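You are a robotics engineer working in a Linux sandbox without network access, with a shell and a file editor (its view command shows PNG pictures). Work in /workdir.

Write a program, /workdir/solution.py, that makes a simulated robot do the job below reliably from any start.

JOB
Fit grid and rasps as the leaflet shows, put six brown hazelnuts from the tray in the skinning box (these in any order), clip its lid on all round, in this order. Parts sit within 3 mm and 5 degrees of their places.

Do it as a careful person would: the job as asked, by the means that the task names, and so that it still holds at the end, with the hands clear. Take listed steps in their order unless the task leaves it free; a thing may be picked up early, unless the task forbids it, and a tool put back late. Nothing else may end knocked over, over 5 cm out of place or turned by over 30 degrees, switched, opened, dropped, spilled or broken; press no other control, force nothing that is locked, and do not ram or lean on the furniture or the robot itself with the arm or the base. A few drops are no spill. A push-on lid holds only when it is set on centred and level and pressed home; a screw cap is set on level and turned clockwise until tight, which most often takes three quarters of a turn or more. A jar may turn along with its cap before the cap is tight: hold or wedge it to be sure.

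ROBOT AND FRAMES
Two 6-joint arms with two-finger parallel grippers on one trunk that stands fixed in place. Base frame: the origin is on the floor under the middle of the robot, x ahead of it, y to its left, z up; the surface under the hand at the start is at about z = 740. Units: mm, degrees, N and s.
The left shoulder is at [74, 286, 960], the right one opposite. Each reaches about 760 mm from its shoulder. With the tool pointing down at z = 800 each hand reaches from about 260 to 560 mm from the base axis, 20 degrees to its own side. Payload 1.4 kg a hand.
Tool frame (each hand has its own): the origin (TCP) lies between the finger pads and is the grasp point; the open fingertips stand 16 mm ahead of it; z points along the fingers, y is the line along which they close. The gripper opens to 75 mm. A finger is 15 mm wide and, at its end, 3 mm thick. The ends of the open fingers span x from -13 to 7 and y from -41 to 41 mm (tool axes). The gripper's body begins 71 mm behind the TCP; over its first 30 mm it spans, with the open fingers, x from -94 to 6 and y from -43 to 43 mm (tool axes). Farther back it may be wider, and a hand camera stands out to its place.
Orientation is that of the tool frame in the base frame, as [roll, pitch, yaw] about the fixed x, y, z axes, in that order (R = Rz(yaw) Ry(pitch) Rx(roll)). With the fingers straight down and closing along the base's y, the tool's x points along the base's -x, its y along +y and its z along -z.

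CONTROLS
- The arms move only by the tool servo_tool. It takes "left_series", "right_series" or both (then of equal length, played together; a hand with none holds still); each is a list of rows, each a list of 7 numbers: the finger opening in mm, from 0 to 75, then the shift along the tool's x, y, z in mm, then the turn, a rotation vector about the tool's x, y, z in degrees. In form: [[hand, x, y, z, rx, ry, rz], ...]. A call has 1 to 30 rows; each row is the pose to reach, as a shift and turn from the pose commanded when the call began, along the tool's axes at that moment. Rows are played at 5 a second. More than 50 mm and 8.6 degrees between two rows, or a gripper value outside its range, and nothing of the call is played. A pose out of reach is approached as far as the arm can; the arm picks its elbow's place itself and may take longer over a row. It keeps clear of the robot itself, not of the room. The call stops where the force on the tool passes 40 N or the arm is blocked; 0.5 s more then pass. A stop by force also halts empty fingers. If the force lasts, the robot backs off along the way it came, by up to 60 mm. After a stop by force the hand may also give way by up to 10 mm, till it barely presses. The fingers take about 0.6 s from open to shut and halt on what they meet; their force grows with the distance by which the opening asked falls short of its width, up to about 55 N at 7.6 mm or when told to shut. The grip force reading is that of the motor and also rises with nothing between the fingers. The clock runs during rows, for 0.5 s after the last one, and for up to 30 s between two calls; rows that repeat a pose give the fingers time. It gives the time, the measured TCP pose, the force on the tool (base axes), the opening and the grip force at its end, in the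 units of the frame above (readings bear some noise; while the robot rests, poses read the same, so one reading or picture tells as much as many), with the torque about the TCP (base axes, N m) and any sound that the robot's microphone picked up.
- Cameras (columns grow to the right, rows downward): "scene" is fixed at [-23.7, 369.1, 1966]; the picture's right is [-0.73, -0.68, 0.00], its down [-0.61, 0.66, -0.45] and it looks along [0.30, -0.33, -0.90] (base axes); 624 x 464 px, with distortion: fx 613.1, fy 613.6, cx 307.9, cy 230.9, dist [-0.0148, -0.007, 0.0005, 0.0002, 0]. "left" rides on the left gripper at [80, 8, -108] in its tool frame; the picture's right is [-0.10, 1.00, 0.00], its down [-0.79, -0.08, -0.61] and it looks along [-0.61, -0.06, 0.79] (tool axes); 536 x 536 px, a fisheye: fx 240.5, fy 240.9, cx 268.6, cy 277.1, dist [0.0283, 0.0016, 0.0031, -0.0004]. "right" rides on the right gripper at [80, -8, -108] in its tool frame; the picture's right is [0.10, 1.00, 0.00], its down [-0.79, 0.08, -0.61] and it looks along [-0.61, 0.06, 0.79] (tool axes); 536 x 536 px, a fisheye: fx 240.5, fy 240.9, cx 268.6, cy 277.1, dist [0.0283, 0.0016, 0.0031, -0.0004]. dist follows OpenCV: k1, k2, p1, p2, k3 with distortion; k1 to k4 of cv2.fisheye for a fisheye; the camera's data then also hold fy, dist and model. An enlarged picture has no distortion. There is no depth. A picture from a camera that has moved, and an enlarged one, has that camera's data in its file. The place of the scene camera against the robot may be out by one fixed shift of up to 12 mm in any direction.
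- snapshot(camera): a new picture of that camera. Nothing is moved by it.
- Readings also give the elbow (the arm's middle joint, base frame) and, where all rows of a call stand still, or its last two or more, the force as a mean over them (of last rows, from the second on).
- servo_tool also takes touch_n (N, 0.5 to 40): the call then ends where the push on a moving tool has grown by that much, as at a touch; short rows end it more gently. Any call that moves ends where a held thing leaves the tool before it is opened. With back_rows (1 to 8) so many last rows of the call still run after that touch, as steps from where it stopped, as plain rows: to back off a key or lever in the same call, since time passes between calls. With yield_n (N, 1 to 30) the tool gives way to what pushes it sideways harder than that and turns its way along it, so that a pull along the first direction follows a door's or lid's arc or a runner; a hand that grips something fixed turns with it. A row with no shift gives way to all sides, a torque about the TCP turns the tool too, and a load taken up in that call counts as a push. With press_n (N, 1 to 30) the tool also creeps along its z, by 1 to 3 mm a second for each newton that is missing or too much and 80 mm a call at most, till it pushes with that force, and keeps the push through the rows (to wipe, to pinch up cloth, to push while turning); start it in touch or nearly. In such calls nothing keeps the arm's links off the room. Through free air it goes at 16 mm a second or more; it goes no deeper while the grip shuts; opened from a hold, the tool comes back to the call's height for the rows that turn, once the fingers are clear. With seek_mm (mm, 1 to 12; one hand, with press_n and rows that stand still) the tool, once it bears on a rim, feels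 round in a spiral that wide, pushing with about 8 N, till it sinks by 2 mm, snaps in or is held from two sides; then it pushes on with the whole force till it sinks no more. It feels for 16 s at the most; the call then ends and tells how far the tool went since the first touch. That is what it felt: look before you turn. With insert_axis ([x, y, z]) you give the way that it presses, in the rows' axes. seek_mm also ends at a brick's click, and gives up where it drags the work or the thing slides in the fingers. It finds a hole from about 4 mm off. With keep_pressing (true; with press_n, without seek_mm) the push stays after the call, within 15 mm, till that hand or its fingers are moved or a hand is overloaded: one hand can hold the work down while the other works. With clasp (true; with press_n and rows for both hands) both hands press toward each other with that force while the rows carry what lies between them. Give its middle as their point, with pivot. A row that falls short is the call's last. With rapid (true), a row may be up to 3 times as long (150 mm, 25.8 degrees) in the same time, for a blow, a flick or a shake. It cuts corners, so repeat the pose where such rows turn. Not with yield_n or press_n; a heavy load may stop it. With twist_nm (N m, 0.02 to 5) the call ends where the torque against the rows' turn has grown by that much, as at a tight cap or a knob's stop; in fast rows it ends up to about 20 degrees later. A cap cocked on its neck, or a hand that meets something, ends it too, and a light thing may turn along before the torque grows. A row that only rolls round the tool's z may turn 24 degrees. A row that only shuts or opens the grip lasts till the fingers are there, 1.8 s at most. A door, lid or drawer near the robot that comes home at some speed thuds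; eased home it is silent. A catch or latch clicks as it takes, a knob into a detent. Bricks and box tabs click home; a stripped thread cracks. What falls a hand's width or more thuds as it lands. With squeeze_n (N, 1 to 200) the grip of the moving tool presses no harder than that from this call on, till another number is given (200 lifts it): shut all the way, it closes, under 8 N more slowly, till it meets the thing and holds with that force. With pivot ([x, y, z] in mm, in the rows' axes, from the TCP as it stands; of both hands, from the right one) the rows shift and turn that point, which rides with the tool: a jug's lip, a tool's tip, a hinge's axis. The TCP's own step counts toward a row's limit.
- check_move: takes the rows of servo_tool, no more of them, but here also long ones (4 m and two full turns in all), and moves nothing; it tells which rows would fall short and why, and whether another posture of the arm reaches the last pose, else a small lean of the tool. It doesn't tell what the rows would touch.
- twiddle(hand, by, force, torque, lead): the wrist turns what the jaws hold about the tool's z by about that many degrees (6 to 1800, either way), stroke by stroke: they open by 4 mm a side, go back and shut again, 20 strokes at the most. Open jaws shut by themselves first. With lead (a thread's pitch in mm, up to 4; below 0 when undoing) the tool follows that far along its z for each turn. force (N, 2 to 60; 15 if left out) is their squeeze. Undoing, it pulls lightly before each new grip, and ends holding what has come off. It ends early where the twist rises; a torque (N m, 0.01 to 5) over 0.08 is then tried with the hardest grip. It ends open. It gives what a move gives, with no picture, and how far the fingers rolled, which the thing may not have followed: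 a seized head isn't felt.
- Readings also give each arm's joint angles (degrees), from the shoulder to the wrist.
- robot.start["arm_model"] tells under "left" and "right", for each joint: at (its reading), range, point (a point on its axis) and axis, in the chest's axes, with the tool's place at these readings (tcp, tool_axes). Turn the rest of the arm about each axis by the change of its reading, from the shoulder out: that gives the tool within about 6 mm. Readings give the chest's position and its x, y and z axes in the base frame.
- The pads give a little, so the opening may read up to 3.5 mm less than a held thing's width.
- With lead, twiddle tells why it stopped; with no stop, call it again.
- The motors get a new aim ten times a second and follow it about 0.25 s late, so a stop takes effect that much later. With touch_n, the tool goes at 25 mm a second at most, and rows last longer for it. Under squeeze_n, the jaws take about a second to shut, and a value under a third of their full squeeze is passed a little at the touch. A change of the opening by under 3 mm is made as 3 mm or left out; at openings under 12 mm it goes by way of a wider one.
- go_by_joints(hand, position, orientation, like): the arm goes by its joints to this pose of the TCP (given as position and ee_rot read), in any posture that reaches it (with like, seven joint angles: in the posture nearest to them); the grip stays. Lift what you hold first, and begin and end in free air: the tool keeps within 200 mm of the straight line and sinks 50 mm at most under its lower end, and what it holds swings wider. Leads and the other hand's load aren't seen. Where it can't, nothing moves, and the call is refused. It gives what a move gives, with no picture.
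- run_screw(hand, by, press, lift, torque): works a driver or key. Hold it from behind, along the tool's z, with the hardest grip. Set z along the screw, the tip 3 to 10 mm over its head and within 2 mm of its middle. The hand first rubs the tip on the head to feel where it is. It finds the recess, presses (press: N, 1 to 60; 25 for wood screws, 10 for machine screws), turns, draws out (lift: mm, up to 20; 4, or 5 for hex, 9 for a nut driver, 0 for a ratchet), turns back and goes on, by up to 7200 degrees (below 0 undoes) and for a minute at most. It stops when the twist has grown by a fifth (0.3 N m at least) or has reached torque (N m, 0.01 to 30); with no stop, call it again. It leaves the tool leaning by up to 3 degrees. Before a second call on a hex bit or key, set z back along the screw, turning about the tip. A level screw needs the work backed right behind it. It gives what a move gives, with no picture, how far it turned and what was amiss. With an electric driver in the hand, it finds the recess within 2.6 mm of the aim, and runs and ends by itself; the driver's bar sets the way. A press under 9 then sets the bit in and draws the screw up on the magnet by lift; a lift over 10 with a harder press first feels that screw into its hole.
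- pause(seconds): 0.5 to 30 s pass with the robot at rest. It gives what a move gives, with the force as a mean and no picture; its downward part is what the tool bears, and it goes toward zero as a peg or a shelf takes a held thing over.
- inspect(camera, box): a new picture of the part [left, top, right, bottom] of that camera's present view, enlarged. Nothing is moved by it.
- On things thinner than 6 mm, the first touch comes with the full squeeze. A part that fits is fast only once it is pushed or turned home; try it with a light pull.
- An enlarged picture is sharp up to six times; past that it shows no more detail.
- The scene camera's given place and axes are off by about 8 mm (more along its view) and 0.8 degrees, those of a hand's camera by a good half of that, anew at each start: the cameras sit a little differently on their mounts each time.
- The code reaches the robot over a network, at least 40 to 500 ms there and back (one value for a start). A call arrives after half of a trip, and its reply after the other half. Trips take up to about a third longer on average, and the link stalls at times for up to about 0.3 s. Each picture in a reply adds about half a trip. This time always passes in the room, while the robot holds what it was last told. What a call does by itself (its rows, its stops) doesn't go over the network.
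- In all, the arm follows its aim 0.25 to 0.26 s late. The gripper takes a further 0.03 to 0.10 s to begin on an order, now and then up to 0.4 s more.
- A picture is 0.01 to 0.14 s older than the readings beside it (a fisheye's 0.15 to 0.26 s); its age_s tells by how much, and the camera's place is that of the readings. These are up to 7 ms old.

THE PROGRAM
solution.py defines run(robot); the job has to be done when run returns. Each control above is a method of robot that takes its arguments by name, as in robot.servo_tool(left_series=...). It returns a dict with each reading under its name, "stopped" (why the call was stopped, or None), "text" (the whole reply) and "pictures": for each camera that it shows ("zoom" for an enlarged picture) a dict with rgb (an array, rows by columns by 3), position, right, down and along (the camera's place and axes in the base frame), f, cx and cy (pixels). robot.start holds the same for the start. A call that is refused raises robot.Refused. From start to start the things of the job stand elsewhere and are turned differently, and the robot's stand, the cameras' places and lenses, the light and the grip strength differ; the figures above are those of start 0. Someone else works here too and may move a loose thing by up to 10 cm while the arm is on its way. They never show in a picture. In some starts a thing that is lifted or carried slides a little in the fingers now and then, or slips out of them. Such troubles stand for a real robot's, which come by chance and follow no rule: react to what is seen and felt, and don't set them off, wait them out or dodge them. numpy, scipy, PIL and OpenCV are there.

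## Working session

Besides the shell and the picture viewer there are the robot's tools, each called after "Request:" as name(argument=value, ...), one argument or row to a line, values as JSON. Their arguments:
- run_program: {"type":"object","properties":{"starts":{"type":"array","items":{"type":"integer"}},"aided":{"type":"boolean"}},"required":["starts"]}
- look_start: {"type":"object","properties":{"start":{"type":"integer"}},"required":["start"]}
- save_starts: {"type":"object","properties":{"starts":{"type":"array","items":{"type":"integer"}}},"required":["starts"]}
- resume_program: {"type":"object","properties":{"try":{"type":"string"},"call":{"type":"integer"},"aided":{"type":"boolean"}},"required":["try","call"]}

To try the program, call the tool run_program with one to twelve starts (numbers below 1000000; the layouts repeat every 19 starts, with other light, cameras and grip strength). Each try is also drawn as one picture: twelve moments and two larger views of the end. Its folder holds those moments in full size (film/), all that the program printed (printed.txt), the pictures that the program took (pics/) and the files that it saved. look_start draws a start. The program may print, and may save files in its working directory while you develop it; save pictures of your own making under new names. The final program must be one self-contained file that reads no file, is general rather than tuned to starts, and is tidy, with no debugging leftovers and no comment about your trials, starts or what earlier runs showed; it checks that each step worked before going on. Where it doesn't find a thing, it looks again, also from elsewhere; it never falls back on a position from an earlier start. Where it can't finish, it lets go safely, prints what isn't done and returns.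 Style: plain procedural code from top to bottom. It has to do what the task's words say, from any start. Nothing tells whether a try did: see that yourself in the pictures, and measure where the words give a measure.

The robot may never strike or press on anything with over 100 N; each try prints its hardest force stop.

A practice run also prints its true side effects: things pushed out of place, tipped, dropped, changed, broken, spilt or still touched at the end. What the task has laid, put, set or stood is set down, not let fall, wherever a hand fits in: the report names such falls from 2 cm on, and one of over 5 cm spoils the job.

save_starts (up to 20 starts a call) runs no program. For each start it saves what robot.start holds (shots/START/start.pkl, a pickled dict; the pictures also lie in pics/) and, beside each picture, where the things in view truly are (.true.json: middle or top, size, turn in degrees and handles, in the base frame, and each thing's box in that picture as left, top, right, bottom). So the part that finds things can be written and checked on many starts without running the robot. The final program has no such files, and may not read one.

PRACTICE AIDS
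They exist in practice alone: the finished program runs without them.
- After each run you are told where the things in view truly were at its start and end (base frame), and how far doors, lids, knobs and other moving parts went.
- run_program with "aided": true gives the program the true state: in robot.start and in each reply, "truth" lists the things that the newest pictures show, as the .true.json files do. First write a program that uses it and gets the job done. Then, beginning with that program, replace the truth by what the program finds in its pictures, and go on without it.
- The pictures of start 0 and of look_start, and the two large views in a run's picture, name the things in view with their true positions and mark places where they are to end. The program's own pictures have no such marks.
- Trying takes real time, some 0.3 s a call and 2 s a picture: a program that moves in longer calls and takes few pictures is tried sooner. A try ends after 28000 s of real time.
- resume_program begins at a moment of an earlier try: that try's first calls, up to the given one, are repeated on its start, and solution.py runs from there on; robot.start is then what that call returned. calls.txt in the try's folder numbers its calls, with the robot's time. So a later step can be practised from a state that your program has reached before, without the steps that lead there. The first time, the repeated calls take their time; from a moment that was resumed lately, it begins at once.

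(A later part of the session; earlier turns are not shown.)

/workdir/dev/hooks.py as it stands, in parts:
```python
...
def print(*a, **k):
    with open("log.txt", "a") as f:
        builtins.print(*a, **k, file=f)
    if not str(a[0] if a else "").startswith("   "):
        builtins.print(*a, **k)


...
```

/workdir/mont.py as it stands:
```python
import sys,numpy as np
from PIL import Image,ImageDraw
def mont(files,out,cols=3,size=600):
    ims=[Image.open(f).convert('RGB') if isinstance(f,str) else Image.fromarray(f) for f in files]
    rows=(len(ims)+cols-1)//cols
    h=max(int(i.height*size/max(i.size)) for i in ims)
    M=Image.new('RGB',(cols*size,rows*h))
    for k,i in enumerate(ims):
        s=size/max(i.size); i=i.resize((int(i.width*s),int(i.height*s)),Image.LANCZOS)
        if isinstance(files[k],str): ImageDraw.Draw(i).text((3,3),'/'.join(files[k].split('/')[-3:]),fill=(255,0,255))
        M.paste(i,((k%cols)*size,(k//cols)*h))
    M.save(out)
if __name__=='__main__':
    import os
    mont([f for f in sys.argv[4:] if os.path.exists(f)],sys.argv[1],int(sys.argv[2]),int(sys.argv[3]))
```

View /workdir/runs/049_start132/film.png

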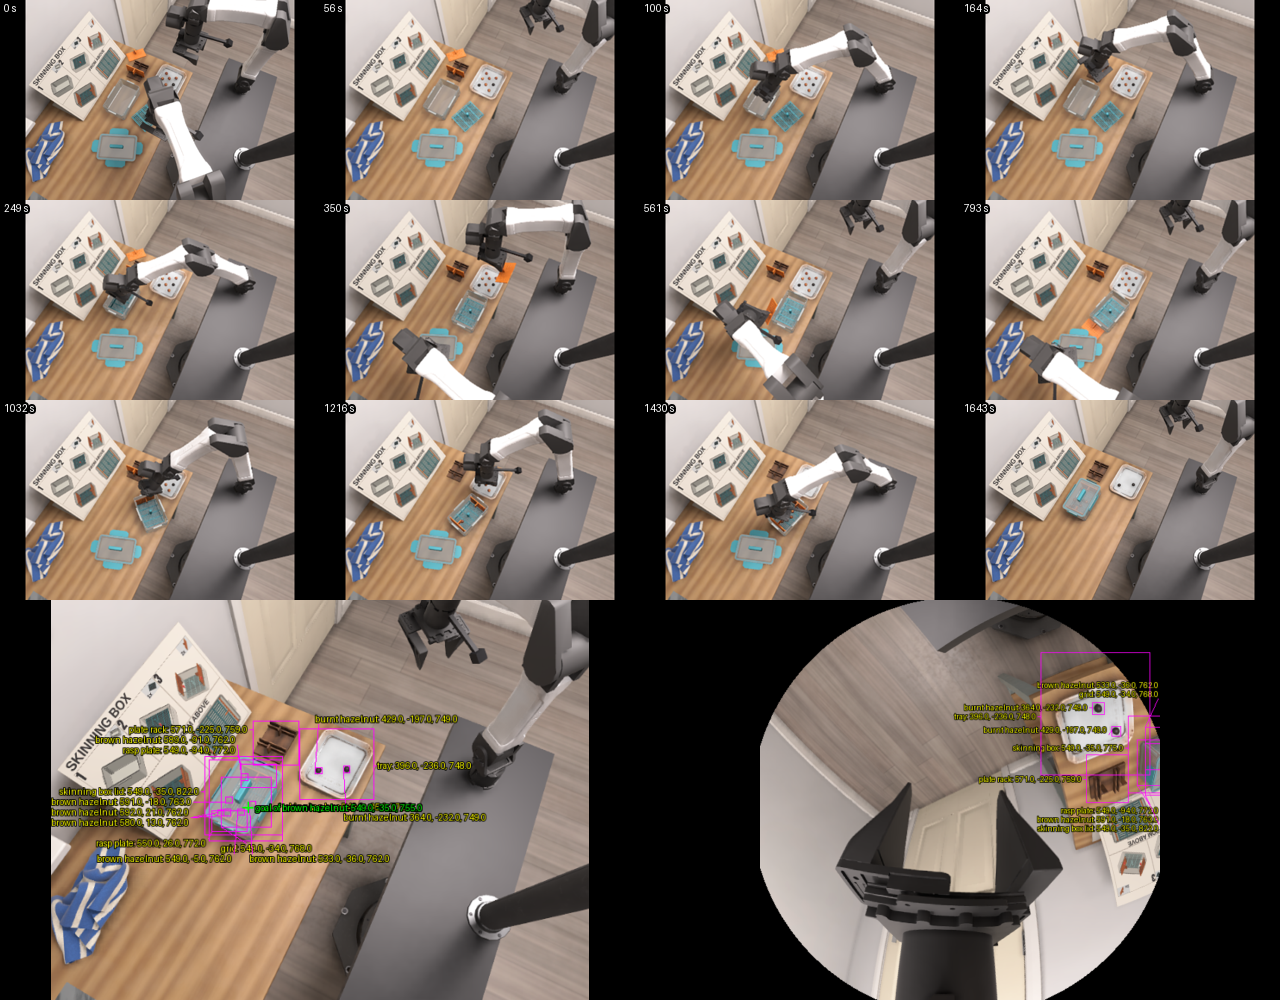

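```bash
cd /workdir; sed -n 770,900p solution.py; sed -n 1620,1700p solution.py; ls runs/049_start132 runs/049_start132/pics | head -20
```

```text
        arm.update(aim=part[-1, 1:], opening=part[-1, 0])
        if reply["stopped"] or "out of reach" in reply["text"]:
            arm.update(aim=arm["q"], stopped=True)
            return False
    return True


def straight(start, end, pace):
    """Poses along a straight line, at most pace millimetres apart."""
    step = step_of(inv(start) @ end)
    rows = 1 + int(max(norm(step[:3]) / pace, norm(step[3:]) / min(7.5, pace / 2)))
    return start @ step_pose(np.linspace(0, step, rows + 1)[1:])


def follow(hand, poses):
    """Goes through poses from where the tool really stands, leading each joint by its friction. Gives the miss."""
    arm, path = arms[hand], joints_for(hand, poses)
    require(joint_room(path).min() > -3, "a pose is out of the arm's reach")
    aims = path + arm["trim"] + FRICTION * np.clip((path[-1] - arm["q"]) / 0.15, -1, 1)
    require(play(hand, np.vstack([joint_path([arm["aim"], aims[0]]), aims[1:], aims[-1:]])), "the arm was stopped")
    miss = (tool_pose(hand) - poses[-1])[:3, 3]
    if norm(miss) < (7 if miss[2] < 0 else 3.5):
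        arm["trim"] = np.clip(0.9 * arm["trim"] + 0.35 * (path[-1] - arm["q"]), -0.7, 0.7)
    return miss


def slide(hand, T, pace=10.0):
    return follow(hand, straight(tool_pose(hand), T, pace))


def settle(hand, T, tolerance=1.5):
    for _ in range(3):
        if norm(slide(hand, T)) < tolerance:
            return


def press_down(hand, T, force):
    return play(hand, np.linspace(arms[hand]["aim"], pushing(hand, T, -force * UP), 6)[1:])


def set_fingers(hand, opening, **options):
    play(hand, [arms[hand]["aim"]] * 2, opening, **options)


def joint_path(corners):
    """Rows along straight lines in joint space, each within the limits of a row."""
    path = []
    for start, end in zip(corners, corners[1:]):
        tool = links(np.linspace(start, end, 31))[-1]
        steps = step_of(inv(tool[:-1]) @ tool[1:]) * 30
        rows = 1 + int(max(norm(steps[:, :3], axis=1).max() / 28, norm(steps[:, 3:], axis=1).max() / 7.5))
        path += list(np.linspace(start, end, rows + 1)[1:])


def find_command(hand):
    """After a stop the command is known only roughly: it is where the free arm comes to rest from either side."""
    arm, rests = arms[hand], []
    if arm["stopped"] or norm((links(arm["aim"])[-1] - links(arm["q"])[-1])[:3, 3]) > 9:
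        for side in (0.7, -0.7):
            play(hand, arm["aim"] + side * np.outer((1, 1, 0, 0), (1, 1, -1, 1, 1, 1)))
            rests.append(arm["q"])
        arm.update(aim=np.mean(rests, 0), trim=0.0, stopped=False)


def travel(hand, T):
    """Takes a hand, with what it holds, to a pose by the lowest way that keeps clear of everything."""
    find_command(hand)
    start, end, load = arms[hand]["aim"], joints_for(hand, T), held_by(hand)
    require(joint_room(end) > -3, "a pose is out of the arm's reach")
    blocks, gap = obstacles(*load) + arm_blocks(OTHER[hand]), max(arms[hand]["gap"], arms[hand]["opening"])
    ends = clearance(hand, [start, end], gap, blocks, load)
    random = np.random.default_rng(0)
    for margin, size in itertools.product((18, 9, 3), np.linspace(0, 1, 60)):
        detours = size * (random.uniform(0, 1, (2, 1)) * (0, -70, 25, 20, 0, 0) + random.normal(0, 10, (2, 6)))
        corners = np.clip(np.linspace(start, end, 9)[[1, 7]] + detours, LOWEST - 3, HIGHEST + 3)
        path = joint_path([start, *corners, end] if size else [start, end])
        fine = np.vstack([(np.vstack([start, path[:-1]]) + path) / 2, path])
        away = norm(links(fine)[-1][:, None, :3, 3] - links([start, end])[-1][:, :3, 3], axis=2)
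        needed = np.minimum(ends + away / 2, np.maximum(ends, 0) + away / 8).min(1) - 3
        if np.all(clearance(hand, fine, gap, blocks, load) > np.minimum(margin, needed)):
            require(play(hand, path), "the arm was stopped on its way")
            return
    raise RuntimeError("no free way was found for the arm")


LOOKOUTS = ((330, 200, 990, 0), (430, 90, 985, 22), (460, 330, 995, 14))


def lookout(hand, k):
    x, y, z, tilt = LOOKOUTS[k]
    return shift(x, y * SIDE[hand], z) @ spin(Y, -tilt) @ DOWN


def park(hand):
    """Takes a hand out of the other's way; with a load it stays over the table."""
    T = lookout(hand, 0) if held_by(hand) else tool_pose(hand, (40 * SIDE[hand], 0, 105, 65, 0, 0))
    if norm(step_of(inv(T) @ tool_pose(hand))) > 20:
        travel(hand, T)


# ------------------------------------------------------------------ looking

def take_picture(hand, points=None, margin=12):
    """A picture from a hand's camera, enlarged round the given points of the room where that gains detail."""
    lens, picture = arms[hand]["lens"], None
    if points is not None:
        pixels = project(lens, apply(inv(camera_pose(hand)), points))
        centre = np.array([lens["cx"], lens["cy"]])
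        low, high = np.clip([pixels.min(0) - margin, pixels.max(0) + margin], centre - 200, centre + 200)
        half = max((high - low).max() / 2, 40)
        middle = np.clip((low + high) / 2, centre - 200 + half, centre + 200 - half)
        if half < 160:
            box = [int(v) for v in (*(middle - half), *(middle + half))]
            picture = state["robot"].inspect(camera=hand, box=box)["pictures"]["zoom"]
    picture = picture or state["robot"].snapshot(camera=hand)["pictures"][hand]
    camera = camera_pose(hand)
    grippers = [faces_of(apply(inv(camera) @ tool_pose(owner), solid)) for owner in SIDE
                for solid in finger_solids(arms[owner]["gap"]) + [block((-100, 8), (-62, 62), (-200, -58))]]
    return situate(dict(picture, hand=hand, q=arms[hand]["q"], grippers=grippers,
                        float=picture["rgb"].astype(np.float32)))


def situate(picture):
    """Notes in a picture where, by the present estimate, its camera stood and where box and lid veil it."""
    camera = camera_pose(picture["hand"], picture["q"])
    picture.update(pose=camera, veil=solids_of(things.keys() & {"box"}, camera, 5.0 * state["snapped"]))
    return picture


def solids_of(names, camera, margin=0.0):
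    x, y, yaw = combinations(range(240, 700, 30), range(-450, 451, 30), range(0, 360, 20))
    corners = np.vstack([block(*sides) for sides in BULK[kind_of(name)]])
    resting = apply(attitude, corners)
    places = shift(x, y, TABLE) @ spin(Z, yaw) @ shift(*-resting.mean(0)[:2], -resting[:, 2].min()) @ attitude
    places = places[on_table(apply(places, 0.8 * corners))]
    points, blocks = thing_points(name)[::3], beside(name)
    return places[in_batches(lambda part: distance_to(apply(part, points), blocks), places, 1000) > 8]


def place_for(hand, name):
    """Where to set a held part on the table, if possible so that a hand can take it from there to its seat."""
    held, blocks = present_grip(hand, name), obstacles(name)
    attitudes = [rest for rest in [things[name]["rest"]] if tilt_of(rest) > 45] + [np.eye(4)]
    for attitude in attitudes[::-1 if state["setbacks"] == 3 else 1]:
        places = free_places(name, attitude)
        poses = shift(z=10) @ places @ held["poses"]
        costs = awkwardness(hand, poses, held["width"] + 12, blocks, reach_cost(hand, poses) / 4, 2500)
        if np.isfinite(costs).any():
            break
    places, costs = places[np.isfinite(costs)], costs[np.isfinite(costs)]
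    require(len(places), f"there is no place to put the {name} down")
    again = np.full(len(places), 50.0)
    for taker, family in itertools.product(SIDE, GRIPS[kind_of(name)]):
        later = suits_box(name, family) + np.minimum(seat_costs(taker, name, family).min(0), 20)
        later = np.minimum(later, detour_cost(family))
        poses = (places[:, None] @ family["poses"][later < 25]).reshape(-1, 4, 4)
        if len(poses):
            cost = (costs[:, None] + later[later < 25]).ravel() + reach_cost(taker, poses)
            cost = awkwardness(taker, poses, family["opening"], blocks, cost, 1500)
            again = np.minimum(again, cost.reshape(len(places), -1).min(1))
    return places[np.argmin(again + costs)]


def steady(hand, name):
    """Frees a rasp that stands on its edge. It may sink against the fingers, which ease it upright and draw off."""
    slide(hand, tool_pose(hand))
    T, start = pose_of(name), tool_pose(hand)
    set_fingers(hand, 11)
    believe(name, T @ spin(Y, 3), (0.4, 0.4, 0.4, 0.4, 3, 0.4))
    measure(picture_of(hand, name), name)
    ahead = upright(T)[:3, 0]
    lean = 43 * pose_of(name)[:3, 2] @ ahead
    slide(hand, shift(*-(lean + 1.3) * ahead) @ start, 0.7)
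    slide(hand, shift(*2.5 * ahead) @ start, 0.5)
    believe(name, upright(T), FREE)


def put_down(hand, name):
    place = things[name]["rest"] if name == "nut" else place_for(hand, name)
    park(OTHER[hand])
    travel(hand, carrying(hand, name, shift(z=30) @ place))
    for height in range(15, -12, -6):
        if slide(hand, carrying(hand, name, shift(z=height) @ place), 3)[2] > 3:
            break
    if name in RASPS and tilt_of(place) < 45 and arms[hand]["gap"] < 8:
        steady(hand, name)
    arms[hand]["slack"] = 20
    let_go(hand)


# ------------------------------------------------------------------ sliding the box within reach

def box_places():
    """Poses to which the box can slide in a straight move, without touching a thing or leaving the table."""
    start = pose_of("box")
    x, y, yaw = combinations(range(-200, 201, 20), range(-120, 121, 20), range(-180, 181, 15))
    foot = block_skin((-88, 88), (-58, 58), (8, 9), 20)
    places = shift(x, y) @ start @ spin(Z, yaw)
    keep = on_table(apply(places, block((-80, 80), (-50, 50), (0,)))) | ((x == 0) & (y == 0))
    blocks = beside(*in_box())
    least = distance_to(apply(start, foot), blocks)
    for part in np.linspace(1, 0.125, 8):
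        way = shift(part * x[keep], part * y[keep]) @ start @ spin(Z, part * yaw[keep])
        keep[keep] = distance_to(apply(way, foot), blocks) > min(14, least - 1)
    return places[keep], np.c_[x, y, yaw][keep]


def slide_box(rate):
    """Slides the box, held by its topmost part, to the place that rates best."""
    def later(hand, family):
        seat = inv(pose_of("box")) @ pose_of(handle)
runs/049_start132:
calls.txt
film
film.png
pics
printed.txt
solution.py

runs/049_start132/pics:
000_left.json
000_left.png
000_right.json
000_right.png
000_scene.json
000_scene.png
001_zoom.json
001_zoom.png
002_zoom.json
002_zoom.png
011_left.json
```

```bash
cd /workdir; sed -n 100,136p runs/049_start136/calls.txt | tr '\n' ';'; echo; sed -n 100,132p runs/049_start150/calls.txt | tr '\n' ';'; echo; sed -n 100,192p runs/049_start132/calls.txt | tr '\n' ';'; cat dev/pc.py
```

```text
100 214.9 s servo_tool;101 217.8 s servo_tool;102 217.9 s inspect;103 218.4 s inspect;104 220.3 s servo_tool;105 220.5 s snapshot;106 220.8 s inspect;107 222.7 s servo_tool;108 224.1 s servo_tool;109 227.0 s servo_tool;110 228.3 s servo_tool;111 229.7 s servo_tool;112 232.0 s servo_tool;113 232.1 s snapshot;114 232.5 s inspect;115 237.1 s servo_tool;116 237.2 s inspect;117 239.1 s servo_tool;118 239.3 s inspect;119 241.1 s servo_tool;120 242.6 s servo_tool;121 244.4 s servo_tool;122 246.9 s servo_tool;123 247.0 s inspect;124 247.7 s inspect;125 251.4 s servo_tool;126 252.7 s servo_tool;127 253.9 s servo_tool;128 255.2 s servo_tool;129 256.7 s servo_tool;130 258.3 s servo_tool;131 260.0 s servo_tool;132 263.2 s servo_tool;133 266.0 s servo_tool;134 269.3 s servo_tool;135 269.5 s snapshot;136 271.9 s servo_tool;
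100 253.6 s servo_tool;101 254.0 s inspect;102 254.7 s inspect;103 257.0 s servo_tool;104 257.4 s snapshot;105 258.2 s inspect;106 260.4 s servo_tool;107 262.2 s servo_tool;108 266.1 s servo_tool;109 267.7 s servo_tool;110 269.5 s servo_tool;111 271.8 s servo_tool;112 272.3 s inspect;113 273.1 s inspect;114 277.8 s servo_tool;115 278.2 s inspect;116 280.5 s servo_tool;117 280.9 s inspect;118 283.2 s servo_tool;119 284.9 s servo_tool;120 287.3 s servo_tool;121 287.7 s inspect;122 291.2 s servo_tool;123 292.7 s servo_tool;124 294.4 s servo_tool;125 296.0 s servo_tool;126 297.7 s servo_tool;127 299.7 s servo_tool;128 301.6 s servo_tool;129 306.6 s servo_tool;130 310.2 s servo_tool;131 310.7 s snapshot;132 313.5 s servo_tool;
100 240.2 s inspect;101 245.8 s servo_tool;102 246.2 s inspect;103 246.9 s inspect;104 249.2 s servo_tool;105 249.5 s snapshot;106 250.2 s inspect;107 252.5 s servo_tool;108 254.0 s servo_tool;109 255.6 s servo_tool;110 258.9 s servo_tool;111 262.0 s servo_tool;112 263.5 s servo_tool;113 265.2 s servo_tool;114 267.7 s servo_tool;115 268.1 s inspect;116 268.9 s inspect;117 274.6 s servo_tool;118 275.0 s inspect;119 277.2 s servo_tool;120 277.6 s inspect;121 279.7 s servo_tool;122 281.2 s servo_tool;123 282.9 s servo_tool;124 285.2 s servo_tool;125 285.6 s inspect;126 290.4 s servo_tool;127 293.9 s servo_tool;128 294.3 s inspect;129 298.5 s servo_tool;130 298.9 s inspect;131 301.1 s servo_tool;132 301.5 s inspect;133 303.3 s servo_tool;134 305.4 s servo_tool;135 309.4 s servo_tool;136 312.7 s servo_tool;137 313.1 s snapshot;138 315.8 s servo_tool;139 316.2 s snapshot;140 319.8 s servo_tool;141 320.1 s snapshot;142 323.5 s servo_tool;143 324.8 s servo_tool;144 325.2 s snapshot;145 327.9 s servo_tool;146 328.3 s snapshot;147 331.8 s servo_tool;148 332.2 s snapshot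;149 345.2 s servo_tool;150 349.9 s servo_tool;151 353.6 s servo_tool;152 355.1 s servo_tool;153 356.6 s servo_tool;154 357.7 s servo_tool;155 359.6 s servo_tool;156 363.5 s servo_tool;157 366.8 s servo_tool;158 367.2 s snapshot;159 369.9 s servo_tool;160 370.3 s snapshot;161 373.4 s servo_tool;162 373.9 s snapshot;163 377.0 s servo_tool;164 378.3 s servo_tool;165 378.7 s snapshot;166 381.2 s servo_tool;167 381.6 s snapshot;168 384.7 s servo_tool;169 385.1 s snapshot;170 395.9 s servo_tool;171 401.8 s servo_tool;172 405.7 s servo_tool;173 407.2 s servo_tool;174 408.7 s servo_tool;175 411.6 s servo_tool;176 413.5 s servo_tool;177 420.7 s servo_tool;178 425.4 s servo_tool;179 430.9 s servo_tool;180 433.4 s servo_tool;181 435.1 s servo_tool;182 436.8 s servo_tool;183 438.7 s servo_tool;184 440.2 s servo_tool;185 441.8 s servo_tool;186 444.3 s servo_tool;187 447.8 s servo_tool;188 450.9 s servo_tool;189 454.2 s servo_tool;190 454.6 s snapshot;191 457.3 s servo_tool;192 457.7 s snapshot;import sys,glob
# pc.py RUN call... -> picture files of these calls
run=sys.argv[1]
calls=[int(l.split()[0]) for l in open(f'/workdir/runs/{run}/calls.txt') if l.split()[-1] in('snapshot','inspect')]
files=sorted(glob.glob(f'/workdir/runs/{run}/pics/*.png'),key=lambda f:int(f.split('/')[-1].split('_')[0]))
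files=files[len(files)-len(calls):]
m=dict(zip(calls,files))
out=[]
for a in sys.argv[2:]:
    lo,hi=(a.split('-')*2)[:2]
    out+=[m[c] for c in calls if int(lo)<=c<=int(hi)]
print(*out)
```

```bash
cd /workdir; python3 mont.py v/a.png 5 300 $(python3 dev/pc.py 049_start136 113-135) $(python3 dev/pc.py 049_start150 112-133) >/dev/null; python3 dev/pc.py 049_start136 113-135;  python3 dev/pc.py 049_start150 112-133; sed -n 745,775p solution.py; sed -n 2060,2132p solution.py
```

```text
/workdir/runs/049_start136/pics/137_right.png /workdir/runs/049_start136/pics/138_zoom.png /workdir/runs/049_start136/pics/141_zoom.png /workdir/runs/049_start136/pics/143_zoom.png /workdir/runs/049_start136/pics/148_zoom.png /workdir/runs/049_start136/pics/149_zoom.png /workdir/runs/049_start136/pics/162_left.png
/workdir/runs/049_start150/pics/136_zoom.png /workdir/runs/049_start150/pics/137_zoom.png /workdir/runs/049_start150/pics/139_zoom.png /workdir/runs/049_start150/pics/141_zoom.png /workdir/runs/049_start150/pics/146_zoom.png /workdir/runs/049_start150/pics/157_left.png /workdir/runs/049_start150/pics/159_left.png
    things.clear()
    arms.update(left={}, right={})
    state.clear()
    state.update(robot=robot, errors=np.zeros(6 * len(SLOT)), cover=np.eye(6 * len(SLOT)), sounds="", nuts=[],
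                 surveys=0, setbacks=0, calibrated=False, delivered=0, filled=False, snapped=False)
    take_readings(robot.start)
    for hand, arm in arms.items():
        lens = robot.start["pictures"][hand]
        arm.update(aim=arm["q"], trim=0.0, stopped=False, opening=min(arm["gap"], 75.0), lens=lens,
                   mount=inv(arm["read"]) @ picture_pose(lens))
        for kind, (value, spread) in ARM_ERRORS.items():
            reset((hand, kind), spread, value)


def play(hand, path, openings=None, **options):
    """Plays rows of joint angles and rests at the last. Tells whether they were played to their end."""
    arm = arms[hand]
    openings = np.broadcast_to(arm["opening"] if openings is None else openings, len(path))
    rows = np.c_[openings, path][[*range(len(path)), -1]]
    for part in np.array_split(rows, 1 + len(rows) // 22):
        steps = step_of(inv(links(arm["aim"])[-1]) @ links(part[:, 1:])[-1])
        reply = state["robot"].servo_tool(**{hand + "_series": np.c_[part[:, 0], steps].tolist()}, **options)
        take_readings(reply)
        state["sounds"] += "".join(line for line in reply["text"].splitlines() if line.startswith("heard"))
        forget_play(hand, 0.85 * np.exp(-abs(part[-1, 1:] - arm["aim"]).max() / 20))
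        arm.update(aim=part[-1, 1:], opening=part[-1, 0])
        if reply["stopped"] or "out of reach" in reply["text"]:
            arm.update(aim=arm["q"], stopped=True)
            return False
    return True

    def rate(places):
        return norm(step_of(inv(state["home"]) @ places) / (10, 10, 10, 6, 6, 6), axis=-1) ** 2

    for _ in range(2):
        if rate(pose_of("box")) > 12:
            slide_box(rate)
    del state["home"]


def back_off(hand, keep):
    """Takes a hand up into free air after a mishap. It keeps what it still holds, or else sets it down."""
    arm, start = arms[hand], tool_pose(hand)
    for name in held_by(hand):
        if arm["gap"] < arm["width"] / 2:
            del things[name]
        elif is_inside(name) and slide(hand, shift(z=15) @ start)[2] < -BOX_SAG:
            slide(hand, start)
            let_go(hand, "box")
    if not held_by(hand) and arm["opening"] < arm["gap"] + 1:
        slide(hand, tool_pose(hand))
        set_fingers(hand, min(75.0, arm["gap"] + 8))
    height = TABLE + 150 - tool_pose(hand)[2, 3]
    for T in (shift(z=height) @ tool_pose(hand), tool_pose(hand) @ shift(z=-50)):
        if height > 0 and joint_room(joints_for(hand, T)) > 0:
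            slide(hand, T)
            break
    if held_by(hand) and not keep:
        put_down(hand, *held_by(hand))


def steps_left():
    """What is still to be done, in order: each step's wording, its function and its arguments."""
    closed = state["snapped"] and is_fitted("lid")
    steps = [(state["calibrated"], "measure the arms", calibrate),
             *[(is_fitted(name), f"fit the {name}", fit_part, name) for name in ("grid", *RASPS)],
             (state["filled"], "put the nuts in", fill_box),
             (closed, "press the lid on", fit_lid),
             (closed and min(things["lid"]["clips"]) == 90, "close the clips", clip_lid),
             ("home" not in state, "slide the box back", put_box_back)]
    return [step for done, *step in steps if not done]


def run(robot):
    begin(robot)
    for hand in SIDE:
        find_camera(hand)
    for _ in range(20):
        try:
            for hand in SIDE:
                back_off(hand, keep=state["setbacks"] < 3)
            if "nut" in things and not carrier_of("nut"):
                del things["nut"]
            survey()
            for _ in range(30):
                if not steps_left():
                    break
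                require(things.keys() >= PARTS, "a part isn't where it was put")
                _, step, *arguments = steps_left()[0]
                step(*arguments)
                state["setbacks"] = 0
        except (RuntimeError, robot.Refused) as trouble:
            state["setbacks"] += 1
            print("Setback:", trouble)
        if state["setbacks"] in (0, 7):
            break
    for hand in SIDE:
        try:
            back_off(hand, keep=False)
            park(hand)
        except (RuntimeError, robot.Refused) as trouble:
            print(f"The {hand} hand stays where it is:", trouble)
    for wording, *_ in steps_left():
        print("Not done:", wording)
```

View /workdir/v/a.png

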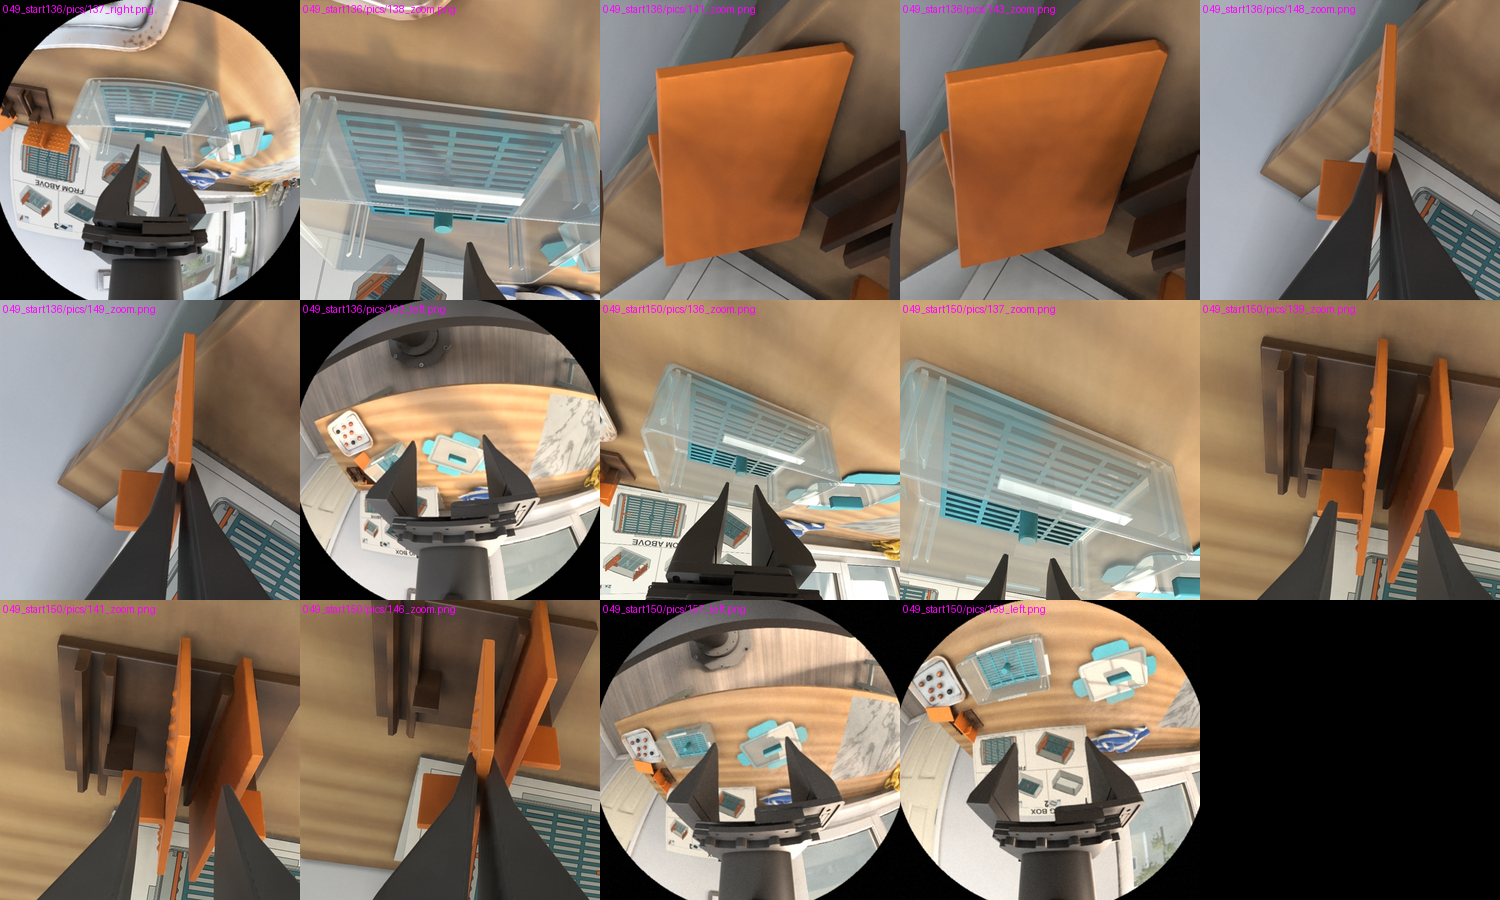

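```bash
cd /workdir; cat > solution.py <<'E'
def run(robot):
    print(robot.start.get("stopped"))
    print(robot.start["text"][:900])
E
grep -n "^def " /tmp/clean_v4.py | sed -n 95,175p | tr '\n' ' '; ls runs/049_start136/pics | sed -n 1,400p | grep png | tr '\n' ' ' | cut -c1-1500
```

```text
835:def travel(hand, T): 859:def lookout(hand, k): 864:def park(hand): 873:def take_picture(hand, points=None, margin=12): 893:def situate(picture): 900:def solids_of(names, camera, margin=0.0): 904:def silhouette(picture, names, margin=0.0): 913:def model_of(name): 917:def screens_for(picture, name): 924:def fit_model(picture, model, T, cover, screens): 933:def measure(picture, name, least=0.62): 950:def picture_of(hand, name): 954:def track(picture, name): 967:def sees_box(picture): 972:def look_at_box(hand): 979:def spots_on(name, a, b, height): 983:def track_nut(picture): 991:def is_hidden(picture, name): 996:def look_at(hand, name): 1007:def find_camera(hand): 1022:def view(T, hands=SIDE, roll=None): 1052:def filled(xs, ys, zs, spacing): 1056:def border(a, b, z, spacing): 1061:def probes(colour, height, inside, outside): 1068:def on_hinges(xs, ys): 1088:def sightlines(picture): 1100:def evidence(pictures, colour): 1111:def scatter(spots, weights, count): 1118:def climb(rate, poses, freedom, least, most, symmetric=False): 1137:def guesses(kind, pictures, heights=(0,), freedom=(1, 1, 0, 0, 0, 0.8)): 1159:def rasp_guesses(pictures, others): 1192:def remeasure(picture, name): 1200:def settle_on(name, pictures, poses, spread, witness=None): 1222:def survey_pictures(): 1236:def align_cameras(pictures): 1249:def as_before(name, poses): 1257:def is_inside(name): 1261:def lay_in_box(name): 1267:def find_box(pictures): 1274:def find_flat_part(name, pictures): 1288:def find_tray(pictures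): 1301:def find_surroundings(pictures): 1311:def find_rasps(pictures): 1335:def check_box(): 1351:def survey(): 1373:def calibrate(): 1397:def pinch(yaw, tilt, depth): 1402:def grips(poses, cost, width, opening, slack, scoop=False): 1409:def grid_grips(): 1418:def handle_grips(): 1424:def wall_grips(): 1429:def rasp_grips(): 1443:def nut_grips(): 1453:def reach_cost(hand, poses): 1459:def grip_cost(hand, family, T, blocks, cost=0.0, opening=None): 1465:def pick_cost(hand, family, name, cost): 1469:def free_seats(name): 1474:def seat_costs(hand, name, family): 1479:def suits_box(name, family): 1486:def detour_cost(family): 1496:def best_grip(name, later): 1508:def close_on(name, hand, family, grip): 1527:def take(name, later): 1536:def lift(name, hand): 1545:def slippage(picture, name): 1559:def watch(hand, name): 1568:def carrying(hand, name, T): 1573:def present_grip(hand, name): 1577:def let_go(hand, onto=None, way=None): 1585:def hand_over(hand, name): 1614:def on_table(points): 1618:def free_places(name, attitude): 1629:def place_for(hand, name): 1653:def steady(hand, name): 1667:def put_down(hand, name): 1682:def box_places(): 1697:def slide_box(rate): 1721:def bring_box_for(name): 1749:def fetch(name): 1767:def lower_into_box(hand, name, seat, heights): 1797:def work_down(hand, name, force): 000_left.png 000_right.png 000_scene.png 001_zoom.png 002_zoom.png 011_left.png 013_left.png 016_left.png 020_right.png 022_right.png 025_right.png 031_zoom.png 033_zoom.png 036_zoom.png 038_zoom.png 039_zoom.png 046_zoom.png 049_zoom.png 051_zoom.png 054_zoom.png 055_zoom.png 060_left.png 063_left.png 065_left.png 069_right.png 071_right.png 074_right.png 077_right.png 079_right.png 082_right.png 084_right.png 087_zoom.png 089_zoom.png 093_zoom.png 096_zoom.png 097_zoom.png 099_zoom.png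 100_right.png 102_zoom.png 103_right.png 105_zoom.png 106_right.png 109_zoom.png 110_right.png 112_right.png 122_zoom.png 125_zoom.png 126_zoom.png 128_right.png 129_zoom.png 137_right.png 138_zoom.png 141_zoom.png 143_zoom.png 148_zoom.png 149_zoom.png 162_left.png 164_left.png 166_left.png 170_right.png 172_right.png 174_right.png 178_zoom.png 180_right.png 183_right.png 185_right.png 187_right.png 190_zoom.png 192_zoom.png 197_zoom.png 199_zoom.png 200_zoom.png 202_zoom.png 203_zoom.png 206_zoom.png 207_zoom.png 209_zoom.png 210_zoom.png 212_zoom.png 213_zoom.png 215_zoom.png 216_zoom.png 224_zoom.png 226_zoom.png 228_zoom.png 235_zoom.png 237_zoom.png 238_zoom.png 240_zoom.png 241_zoom.png 243_zoom.png 244_zoom.png 246_zoom.png 247_zoom.png 249_zoom.png 250_zoom.png 253_zoom.png 254_zoom.png 261_zoom.png 263_zoom.png 267_zoom.png 269_zoom.png 274_right.png 282_zoom.png 284_zoom.png 286_zoom.png 291_right.png 299_zoom.png 301_zoom.png 303_zoom.png 309_right.png 316_zoom.png 319_zoom.png 32
```

Request:
resume_program(
  try="049_start136",
  call=125,
)

```text
start 136: the program ran to its end; ended at 251 s after 0 calls; force stops 0; side effects: none; picture: runs/050_start136/film.png
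truly, at the start (base frame, mm): skinning box middle [578.0, -32.0, 775.0], turned -82.0 degrees; grid middle [415.0, 7.0, 764.0], turned 3.0 degrees; rasp plate middle [643.0, -199.0, 768.0], turned 2.0 degrees; rasp plate middle [622.0, -336.0, 749.0], turned 119.0 degrees; brown hazelnut middle [428.0, -211.0, 749.0], turned -44.0 degrees; skinning box inside top [578.0, -32.0, 755.0], turned -82.0 degrees; brown hazelnut middle [358.0, -178.0, 749.0], turned 92.0 degrees; brown hazelnut middle [385.0, -155.0, 749.0], turned -41.0 degrees; brown hazelnut middle [411.0, -130.0, 749.0], turned -152.0 degrees; brown hazelnut middle [355.0, -141.0, 749.0], turned -17.0 degrees; brown hazelnut middle [393.0, -194.0, 749.0], turned 129.0 degrees; skinning box lid middle [528.0, 199.0, 757.0], turned -119.0 degrees; burnt hazelnut middle [369.0, -219.0, 749.0], turned 76.0 degrees; tray middle [392.0, -173.0, 748.0], turned 103.0 degrees; burnt hazelnut middle [424.0, -169.0, 749.0], turned 11.0 degrees; skinning box front clip middle [464.0, 234.0, 746.0], turned to 0.0 degrees (shut 0.0, open 90.0)
truly, at the end (base frame, mm): skinning box middle [529.0, -33.0, 775.0], turned -68.0 degrees; grid middle [528.0, -33.0, 768.0], turned -68.0 degrees; rasp plate middle [631.0, -200.0, 755.0], turned 2.0 degrees; rasp plate middle [529.0, -158.0, 749.0], turned 109.0 degrees; brown hazelnut middle [428.0, -211.0, 749.0], turned -44.0 degrees; skinning box inside top [529.0, -33.0, 755.0], turned -68.0 degrees; brown hazelnut middle [358.0, -178.0, 749.0], turned 92.0 degrees; brown hazelnut middle [385.0, -155.0, 749.0], turned -41.0 degrees; brown hazelnut middle [411.0, -130.0, 749.0], turned -152.0 degrees; brown hazelnut middle [355.0, -141.0, 749.0], turned -17.0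 degrees; brown hazelnut middle [393.0, -194.0, 749.0], turned 129.0 degrees; skinning box lid middle [528.0, 199.0, 757.0], turned -119.0 degrees; plate rack middle [585.0, -245.0, 759.0], turned -90.0 degrees; burnt hazelnut middle [424.0, -169.0, 749.0], turned 11.0 degrees; tray middle [392.0, -173.0, 748.0], turned 103.0 degrees; leaflet middle [788.0, -99.0, 873.0], turned -86.0 degrees
truly, parts that move: skinning box front clip turns from 0 (shut) to 90 (open) degrees: 0 at the start, 0 to 0 on the way, 0 at the end; skinning box left clip turns from 0 (shut) to 90 (open) degrees: 0 at the start, 0 to 0 on the way, 0 at the end; skinning box right clip turns from 0 (shut) to 90 (open) degrees: 0 at the start, 0 to 0 on the way, 0 at the end; skinning box back clip turns from 0 (shut) to 90 (open) degrees: 0 at the start, 0 to 0 on the way, 0 at the end
stopped in row 10 (right hand): the held thing left the tool; the commanded pose is now the measured one
t: 251.4
left_position: [268.6, 473.6, 975.6]
left_ee_rot: [-179.9, 10.0, -140.2]
left_ft_force: [1.6, 1.4, 0.4]
left_wrist_torque: [-0.01, 0.04, -0.03]
left_finger_gap: 75.0
left_grip_force: 0.0
left_joint angles: [-39.8, 0.2, 0.0, 104.5, 65.3, 89.9, 0.0]
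left_elbow: [76.0, 313.0, 1224.0]
right_position: [551.0, -115.9, 891.1]
right_ee_rot: [-175.1, 28.4, -156.3]
right_ft_force: [0.0, -0.3, 0.8]
right_wrist_torque: [0.01, 0.02, -0.01]
right_finger_gap: 0.0
right_grip_force: 46.2
right_joint angles: [22.0, 42.4, 0.0, 68.7, 40.4, 94.1, -1.5]
right_elbow: [243.9, -226.0, 1154.9]
right joints allow a turn about the tool's z of: [120.0, -120.0]
chest position: [-0.1, -0.1, 960.1]
chest axes: [[1.0, 0.0, 0.0], [0.0, 1.0, 0.0], [0.0, 0.0, 1.0]]
stopped in row 10 (right hand): the held thing left the tool; the commanded pose is now the measured one
```

```bash
cd /workdir; cp solution.py /tmp/probe.py; cp /tmp/clean_v4.py solution.py
```

```text
(no output)
```

```bash
cd /workdir; sed -n 1395,1612p solution.py; sed -n 1749,1766p solution.py
```

```text
def pinch(yaw, tilt, depth):
    """Tool poses that pinch the origin from above with the fingertips that far beyond it."""
    return spin(Z, yaw) @ spin(Y, -tilt) @ DOWN @ shift(-1, 0, depth - 16)


def grips(poses, cost, width, opening, slack, scoop=False):
    """A family of grips: the width held, the opening to come with, how much wider to open when letting go,
    and whether the fingertips sweep along the table and stand the thing up."""
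    return dict(poses=poses, cost=cost, width=width, opening=opening, slack=slack, scoop=scoop,
                rise=STOOD_UP if scoop else np.eye(4))


def grid_grips():
    """By the post or, where the grid leans on something after a fall, by an edge."""
    yaw, tilt = combinations(range(0, 360, 15), (0, 10, 20, 30, 40, 48))
    post = grips(shift(z=39) @ pinch(yaw, tilt, 10), (tilt / 40) ** 2, 13, 34, 12)
    side, along, yaw, tilt = combinations((-90, 90), (-44, -22, 0, 22, 44), (-90, 90), range(-45, 46, 15))
    edges = spin(Z, side) @ shift(45, along, 5.5) @ spin(Y, 90) @ pinch(yaw, tilt, 8)
    return [post, grips(edges, 10 + (tilt / 35) ** 2 + abs(along) / 30, 11, 34, 14)]


def handle_grips():
    yaw, tilt = combinations((0, 180), range(-30, 46, 5))
    return [grips(shift(z=25) @ pinch(yaw, tilt, 8), (tilt / 20) ** 2, 14, 38, 20),
            grips(shift(z=24) @ pinch(yaw + 90, tilt, 7), 2 + (tilt / 30) ** 2, 60, 75, 14)]


def wall_grips():
    end, along, yaw, tilt = combinations((0, 180), (-33, 33), (-90, 90), range(0, 51, 10))
    return [grips(spin(Z, end) @ shift(84, along, 65) @ pinch(yaw, tilt, 5), (tilt / 40) ** 2, 2, 18, 16)]


def rasp_grips():
    along, yaw, tilt = combinations((-32, -25, -16, 16, 25, 32), (-90, 90), range(-30, 46, 10))
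    plate = grips(shift(0, along, 50) @ pinch(yaw, tilt, 6), (tilt / 35) ** 2 + abs(along) / 30, 4, 26, 5)
    out, yaw, tilt = combinations((0, 1), (0, 180), range(-130, 131, 5))
    fin = grips(shift(14 + 5 * out, 0, 45 + 7 * out) @ pinch(yaw, tilt, 6 + 4 * out), 0.5 + abs(tilt) / 50 + 3 * out,
                4, 26, 14)
    along, yaw, tilt = combinations((-36, -28, -20, -14, 14, 20, 28, 36), (-90, 90), range(-40, 41, 5))
    edges = grips(shift(0, along, 51) @ pinch(yaw, tilt, 0), 6 + (tilt / 35) ** 2, 4, 67, 5, scoop=True)
    for family in plate, fin:
        free = distance_to(apply(family["poses"], hand_points(12)), thing_blocks("rasp", np.eye(4)))
        family.update(poses=family["poses"][free > 2], cost=family["cost"][free > 2])
    return [plate, fin, edges]


def nut_grips():
    """Shallow pinches, so that the fingertips stay off the tray and don't set the other nuts rolling."""
    yaw, tilt = combinations(range(0, 360, 15), (0, 10, 20, 30, 40))
    poses = shift(z=tilt / 25) @ pinch(yaw, tilt, -0.5)
    return [grips(poses, (tilt / 40) ** 2, 16, 28, 5), grips(poses, 4 + (tilt / 40) ** 2, 16, 23, 5)]


GRIPS = dict(grid=grid_grips(), lid=handle_grips(), box=wall_grips(), rasp=rasp_grips(), nut=nut_grips())


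def reach_cost(hand, poses):
    """Cost of tool poses for nearness to joint limits, with the way in along the fingers and the way up."""
    room = np.min([joint_room(joints_for(hand, T)) for T in (poses, poses @ shift(z=-50), shift(z=90) @ poses)], 0)
    return np.where(room > 1, 20 / (abs(room) + 4), np.inf)


def grip_cost(hand, family, T, blocks, cost=0.0, opening=None):
    """Cost of each grip on a thing at pose T."""
    poses = T @ family["poses"]
    return awkwardness(hand, poses, opening or family["opening"], blocks, cost + reach_cost(hand, poses) / 4)


def pick_cost(hand, family, name, cost):
    return grip_cost(hand, family, pose_of(name) @ family["rise"], obstacles(name), cost)


def free_seats(name):
    rivals = [other for other in held_by("box") if other != name and kind_of(other) == kind_of(name)]
    return np.array([seat for seat in SEATS[kind_of(name)] if not any(is_seated(other, seat) for other in rivals)])


def seat_costs(hand, name, family):
    return np.array([grip_cost(hand, family, pose_of("box") @ seat, obstacles(name), 0.0, family["width"])
                     for seat in free_seats(name)])


def suits_box(name, family):
    """Cost of each grip, infinite where the hand has no room in the box while it seats the part."""
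    hands = apply(pose_of("box") @ free_seats(name)[0] @ family["poses"], hand_points(family["width"]))
    free = distance_to(hands, blocks_of(set(in_box()) - {name}))
    return np.where(free > 1.5, family["cost"] + 4 / np.maximum(free, 1.5), np.inf)


def detour_cost(family):
    """Cost of each grip on a rasp that has to be gripped anew. It should leave the other hand room at the upper
    edge or, after setbacks, come from above so that the rasp can be stood on the table."""
    if state["setbacks"] == 3:
        return 30 + 10 * family["poses"][:, 2, 2]
    hands = apply(family["poses"], hand_points(family["width"]))
    takers = [hand_blocks(shift(0, 28 * side, 50) @ pinch(90 * side, 0, 6), 26) for side in (1, -1)]
    return 30 - np.minimum(np.max([distance_to(hands, blocks) for blocks in takers], 0), 20) / 2


def best_grip(name, later):
    """The hand, family and grip that suit a thing best where it lies, counting the cost of what comes later."""
    choices = []
    for hand, family in itertools.product(SIDE, GRIPS[kind_of(name)]):
        cost = pick_cost(hand, family, name, family["cost"] + later(hand, family))
        choices.append((cost.min(), hand, family, family["rise"] @ family["poses"][cost.argmin()]))
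    cost, *choice = min(choices, key=lambda choice: choice[0])
    return choice if np.isfinite(cost) else None


# ------------------------------------------------------------------ taking, carrying and setting down

def close_on(name, hand, family, grip):
    """Closes in on a thing, looking twice on the way, and shuts the fingers on it."""
    arms[hand]["opening"] = family["opening"]
    travel(hand, pose_of(name) @ grip @ shift(z=-50))
    look_at(hand, name)
    slide(hand, pose_of(name) @ grip @ shift(z=-24))
    look_at(hand, name)
    settle(hand, pose_of(name) @ grip)
    if family["scoop"]:
        slide(hand, shift(z=-10) @ pose_of(name) @ grip)
    set_fingers(hand, 0, squeeze_n=15 if name == "nut" else 200)
    arms[hand].update(width=arms[hand]["gap"], slack=family["slack"])
    if family["scoop"] and arms[hand]["gap"] > 48:  # the rasp hasn't stood up and is held by both edges
        return
    require(abs(arms[hand]["gap"] + 0.7 - family["width"]) < 2.6 + family["width"] / 20, f"the {name} was missed")
    if family["scoop"]:
        believe(name, tool_pose(hand) @ inv(grip) @ STOOD_UP, FREE)


def take(name, later):
    """Grips a thing with the hand that suits best, and gives that hand."""
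    choice = best_grip(name, later)
    require(choice, f"no hand can get at the {name}")
    park(OTHER[choice[0]])
    close_on(name, *choice)
    return choice[0]


def lift(name, hand):
    things[name]["rest"] = pose_of(name)
    height = 80 if name in in_box() else 45 if name in RASPS else 20
    believe(name, pose_of(name), np.full(6, 0.3), hand)
    loosen(name, (1, 1, 1, 2, 2, 2), tool_pose(hand))
    slide(hand, shift(z=height) @ tool_pose(hand))
    watch(hand, name)


def slippage(picture, name):
    """Measures a held thing, trying how far it may have slid between the pads. Gives how far it has."""
    before, errors, cover, results = pose_of(name), state["errors"], state["cover"], []
    for spread, weight in ((0.3, 1.0), (2, 0.95), (5, 0.9), (12, 0.85)):
        state.update(errors=errors.copy(), cover=cover.copy())
        loosen(name, spread * np.array([1, 0.3, 1, 0.5, 2, 0.5]), tool_pose(picture["hand"]) @ shift(z=8))
        merit = measure(picture, name, 0.5 if name == "grid" else 0.62)
        results.append((weight * merit, dict(errors=state["errors"], cover=state["cover"])))
    merit, estimate = max(results, key=lambda result: result[0])
    state.update(estimate)
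    require(merit or is_hidden(picture, name), f"the {name} isn't seen in the fingers")
    return norm(step_of(inv(before) @ pose_of(name)))


def watch(hand, name):
    """Measures how a thing sits in the fingers, and again if it has slid."""
    require(arms[hand]["gap"] > arms[hand]["width"] / 2, f"the {name} has slipped out")
    for _ in range(3):
        if slippage(picture_of(hand, name), name) < 2:
            return
        believe(name, pose_of(name), FREE, hand)


def carrying(hand, name, T):
    """The tool pose that brings a held thing to pose T."""
    return T @ inv(pose_of(name)) @ tool_pose(hand)


def present_grip(hand, name):
    return grips(carrying(hand, name, np.eye(4))[None], 0.0, arms[hand]["gap"], arms[hand]["gap"], 0)


def let_go(hand, onto=None, way=None):
    slide(hand, tool_pose(hand))
    set_fingers(hand, min(75.0, arms[hand]["gap"] + arms[hand]["slack"]))
    for name in held_by(hand):
        believe(name, pose_of(name), np.ones(6), onto)
    slide(hand, tool_pose(hand) @ shift(z=-50) if way is None else way @ tool_pose(hand))


def hand_over(hand, name):
    """Passes a held part to the other hand, in a grip that suits its seat. Tells whether there was a way to."""
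    taker, choices = OTHER[hand], []
    places = shift(*np.random.default_rng(0).uniform((300, -120, TABLE + 140), (460, 120, TABLE + 280), (6000, 3)).T)
    places[:, :3, :3] = Rotation.random(len(places), 0).as_matrix()
    offers = awkwardness(hand, carrying(hand, name, places), 75, obstacles(name), most=600)
    places, offers = places[np.isfinite(offers)], offers[np.isfinite(offers)]
    for family in [family for family in GRIPS[kind_of(name)] if not family["scoop"]]:
        poses = pose_of(name) @ family["poses"]
        apart = distance_to(apply(poses, hand_points(family["opening"])), arm_blocks(hand)[2:])
        later = family["cost"] + seat_costs(taker, name, family).min(0)
        later += np.where(apart > 6, 80 / np.maximum(apart, 6), np.inf) + 3 * poses[:, :3, 2] @ tool_pose(hand)[:3, 2]
        for grip, cost in zip(family["poses"][np.isfinite(later)], later[np.isfinite(later)]):
            costs = cost + offers + reach_cost(taker, places @ grip) + reach_cost(hand, carrying(hand, name, places))
            choices += [(costs[k], places[k], family, grip) for k in np.argsort(costs)[:5] if np.isfinite(costs[k])]
    for _, place, family, grip in sorted(choices, key=lambda choice: choice[0]):
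        blocks = obstacles(name) + arm_blocks(hand, joints_for(hand, carrying(hand, name, place)))[:2]
        if clearance(taker, joints_for(taker, place @ grip @ shift(z=np.array([0, -50]))), 75, blocks).min() > 35:
            park(taker)
            travel(hand, carrying(hand, name, place))
            watch(hand, name)
            close_on(name, taker, family, grip)
            let_go(hand, taker)
            park(hand)
            watch(taker, name)
            return True
    return False

def fetch(name):
    """Takes a part so that it can be seated, laying it down anew where need be. Gives the hand and the seat."""
    def later(hand, family):
        return np.minimum(seat_costs(hand, name, family).min(0), detour_cost(family))

    for _ in range(4):
        if carrier_of(name) not in SIDE:
            bring_box_for(name)
            lift(name, take(name, later))
        hand = carrier_of(name)
        costs = seat_costs(hand, name, present_grip(hand, name))
        if np.isfinite(costs).any():
            return hand, free_seats(name)[costs.argmin()]
        if not hand_over(hand, name):
            put_down(hand, name)
    raise RuntimeError(f"no grip brings the {name} to its seat")
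```

```bash
cd /workdir; python3 mont.py v/a.png 7 230 $(python3 dev/pc.py 049_start132 118-139 160 167 192 199-264 271-296 303-352) >/dev/null; python3 dev/pc.py 049_start132 118-139 160 167 192 199-264 271-296 303-352 | wc -w; sed -n 192,262p runs/049_start132/calls.txt | awk '{printf "%s %s %s;", $1,$2,substr($4,1,2)}'
```

```text
57
192 457.7 sn;193 461.0 se;194 461.4 sn;195 464.8 se;196 468.3 se;197 468.7 sn;198 471.4 se;199 471.8 sn;200 475.1 se;201 475.5 sn;202 489.4 se;203 489.8 in;204 501.3 se;205 501.7 sn;206 505.7 se;207 509.0 se;208 509.4 sn;209 513.2 se;210 513.6 sn;211 517.5 se;212 517.9 sn;213 530.7 se;214 534.9 se;215 538.8 se;216 539.1 in;217 541.3 se;218 541.7 in;219 543.9 se;220 545.4 se;221 547.0 se;222 549.3 se;223 549.7 in;224 553.7 se;225 555.6 se;226 561.5 se;227 565.6 se;228 568.1 se;229 570.0 se;230 571.9 se;231 573.8 se;232 575.2 se;233 576.9 se;234 577.3 in;235 580.2 se;236 583.6 se;237 585.1 se;238 586.9 se;239 589.1 se;240 595.5 se;241 595.9 in;242 596.6 in;243 598.8 se;244 599.2 sn;245 599.8 in;246 602.0 se;247 603.9 se;248 606.0 se;249 607.5 se;250 609.2 se;251 611.7 se;252 612.1 in;253 612.8 in;254 616.2 se;255 616.6 in;256 618.5 se;257 620.0 se;258 622.5 se;259 624.0 se;260 625.5 se;261 629.6 se;262 630.0 sn;
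```

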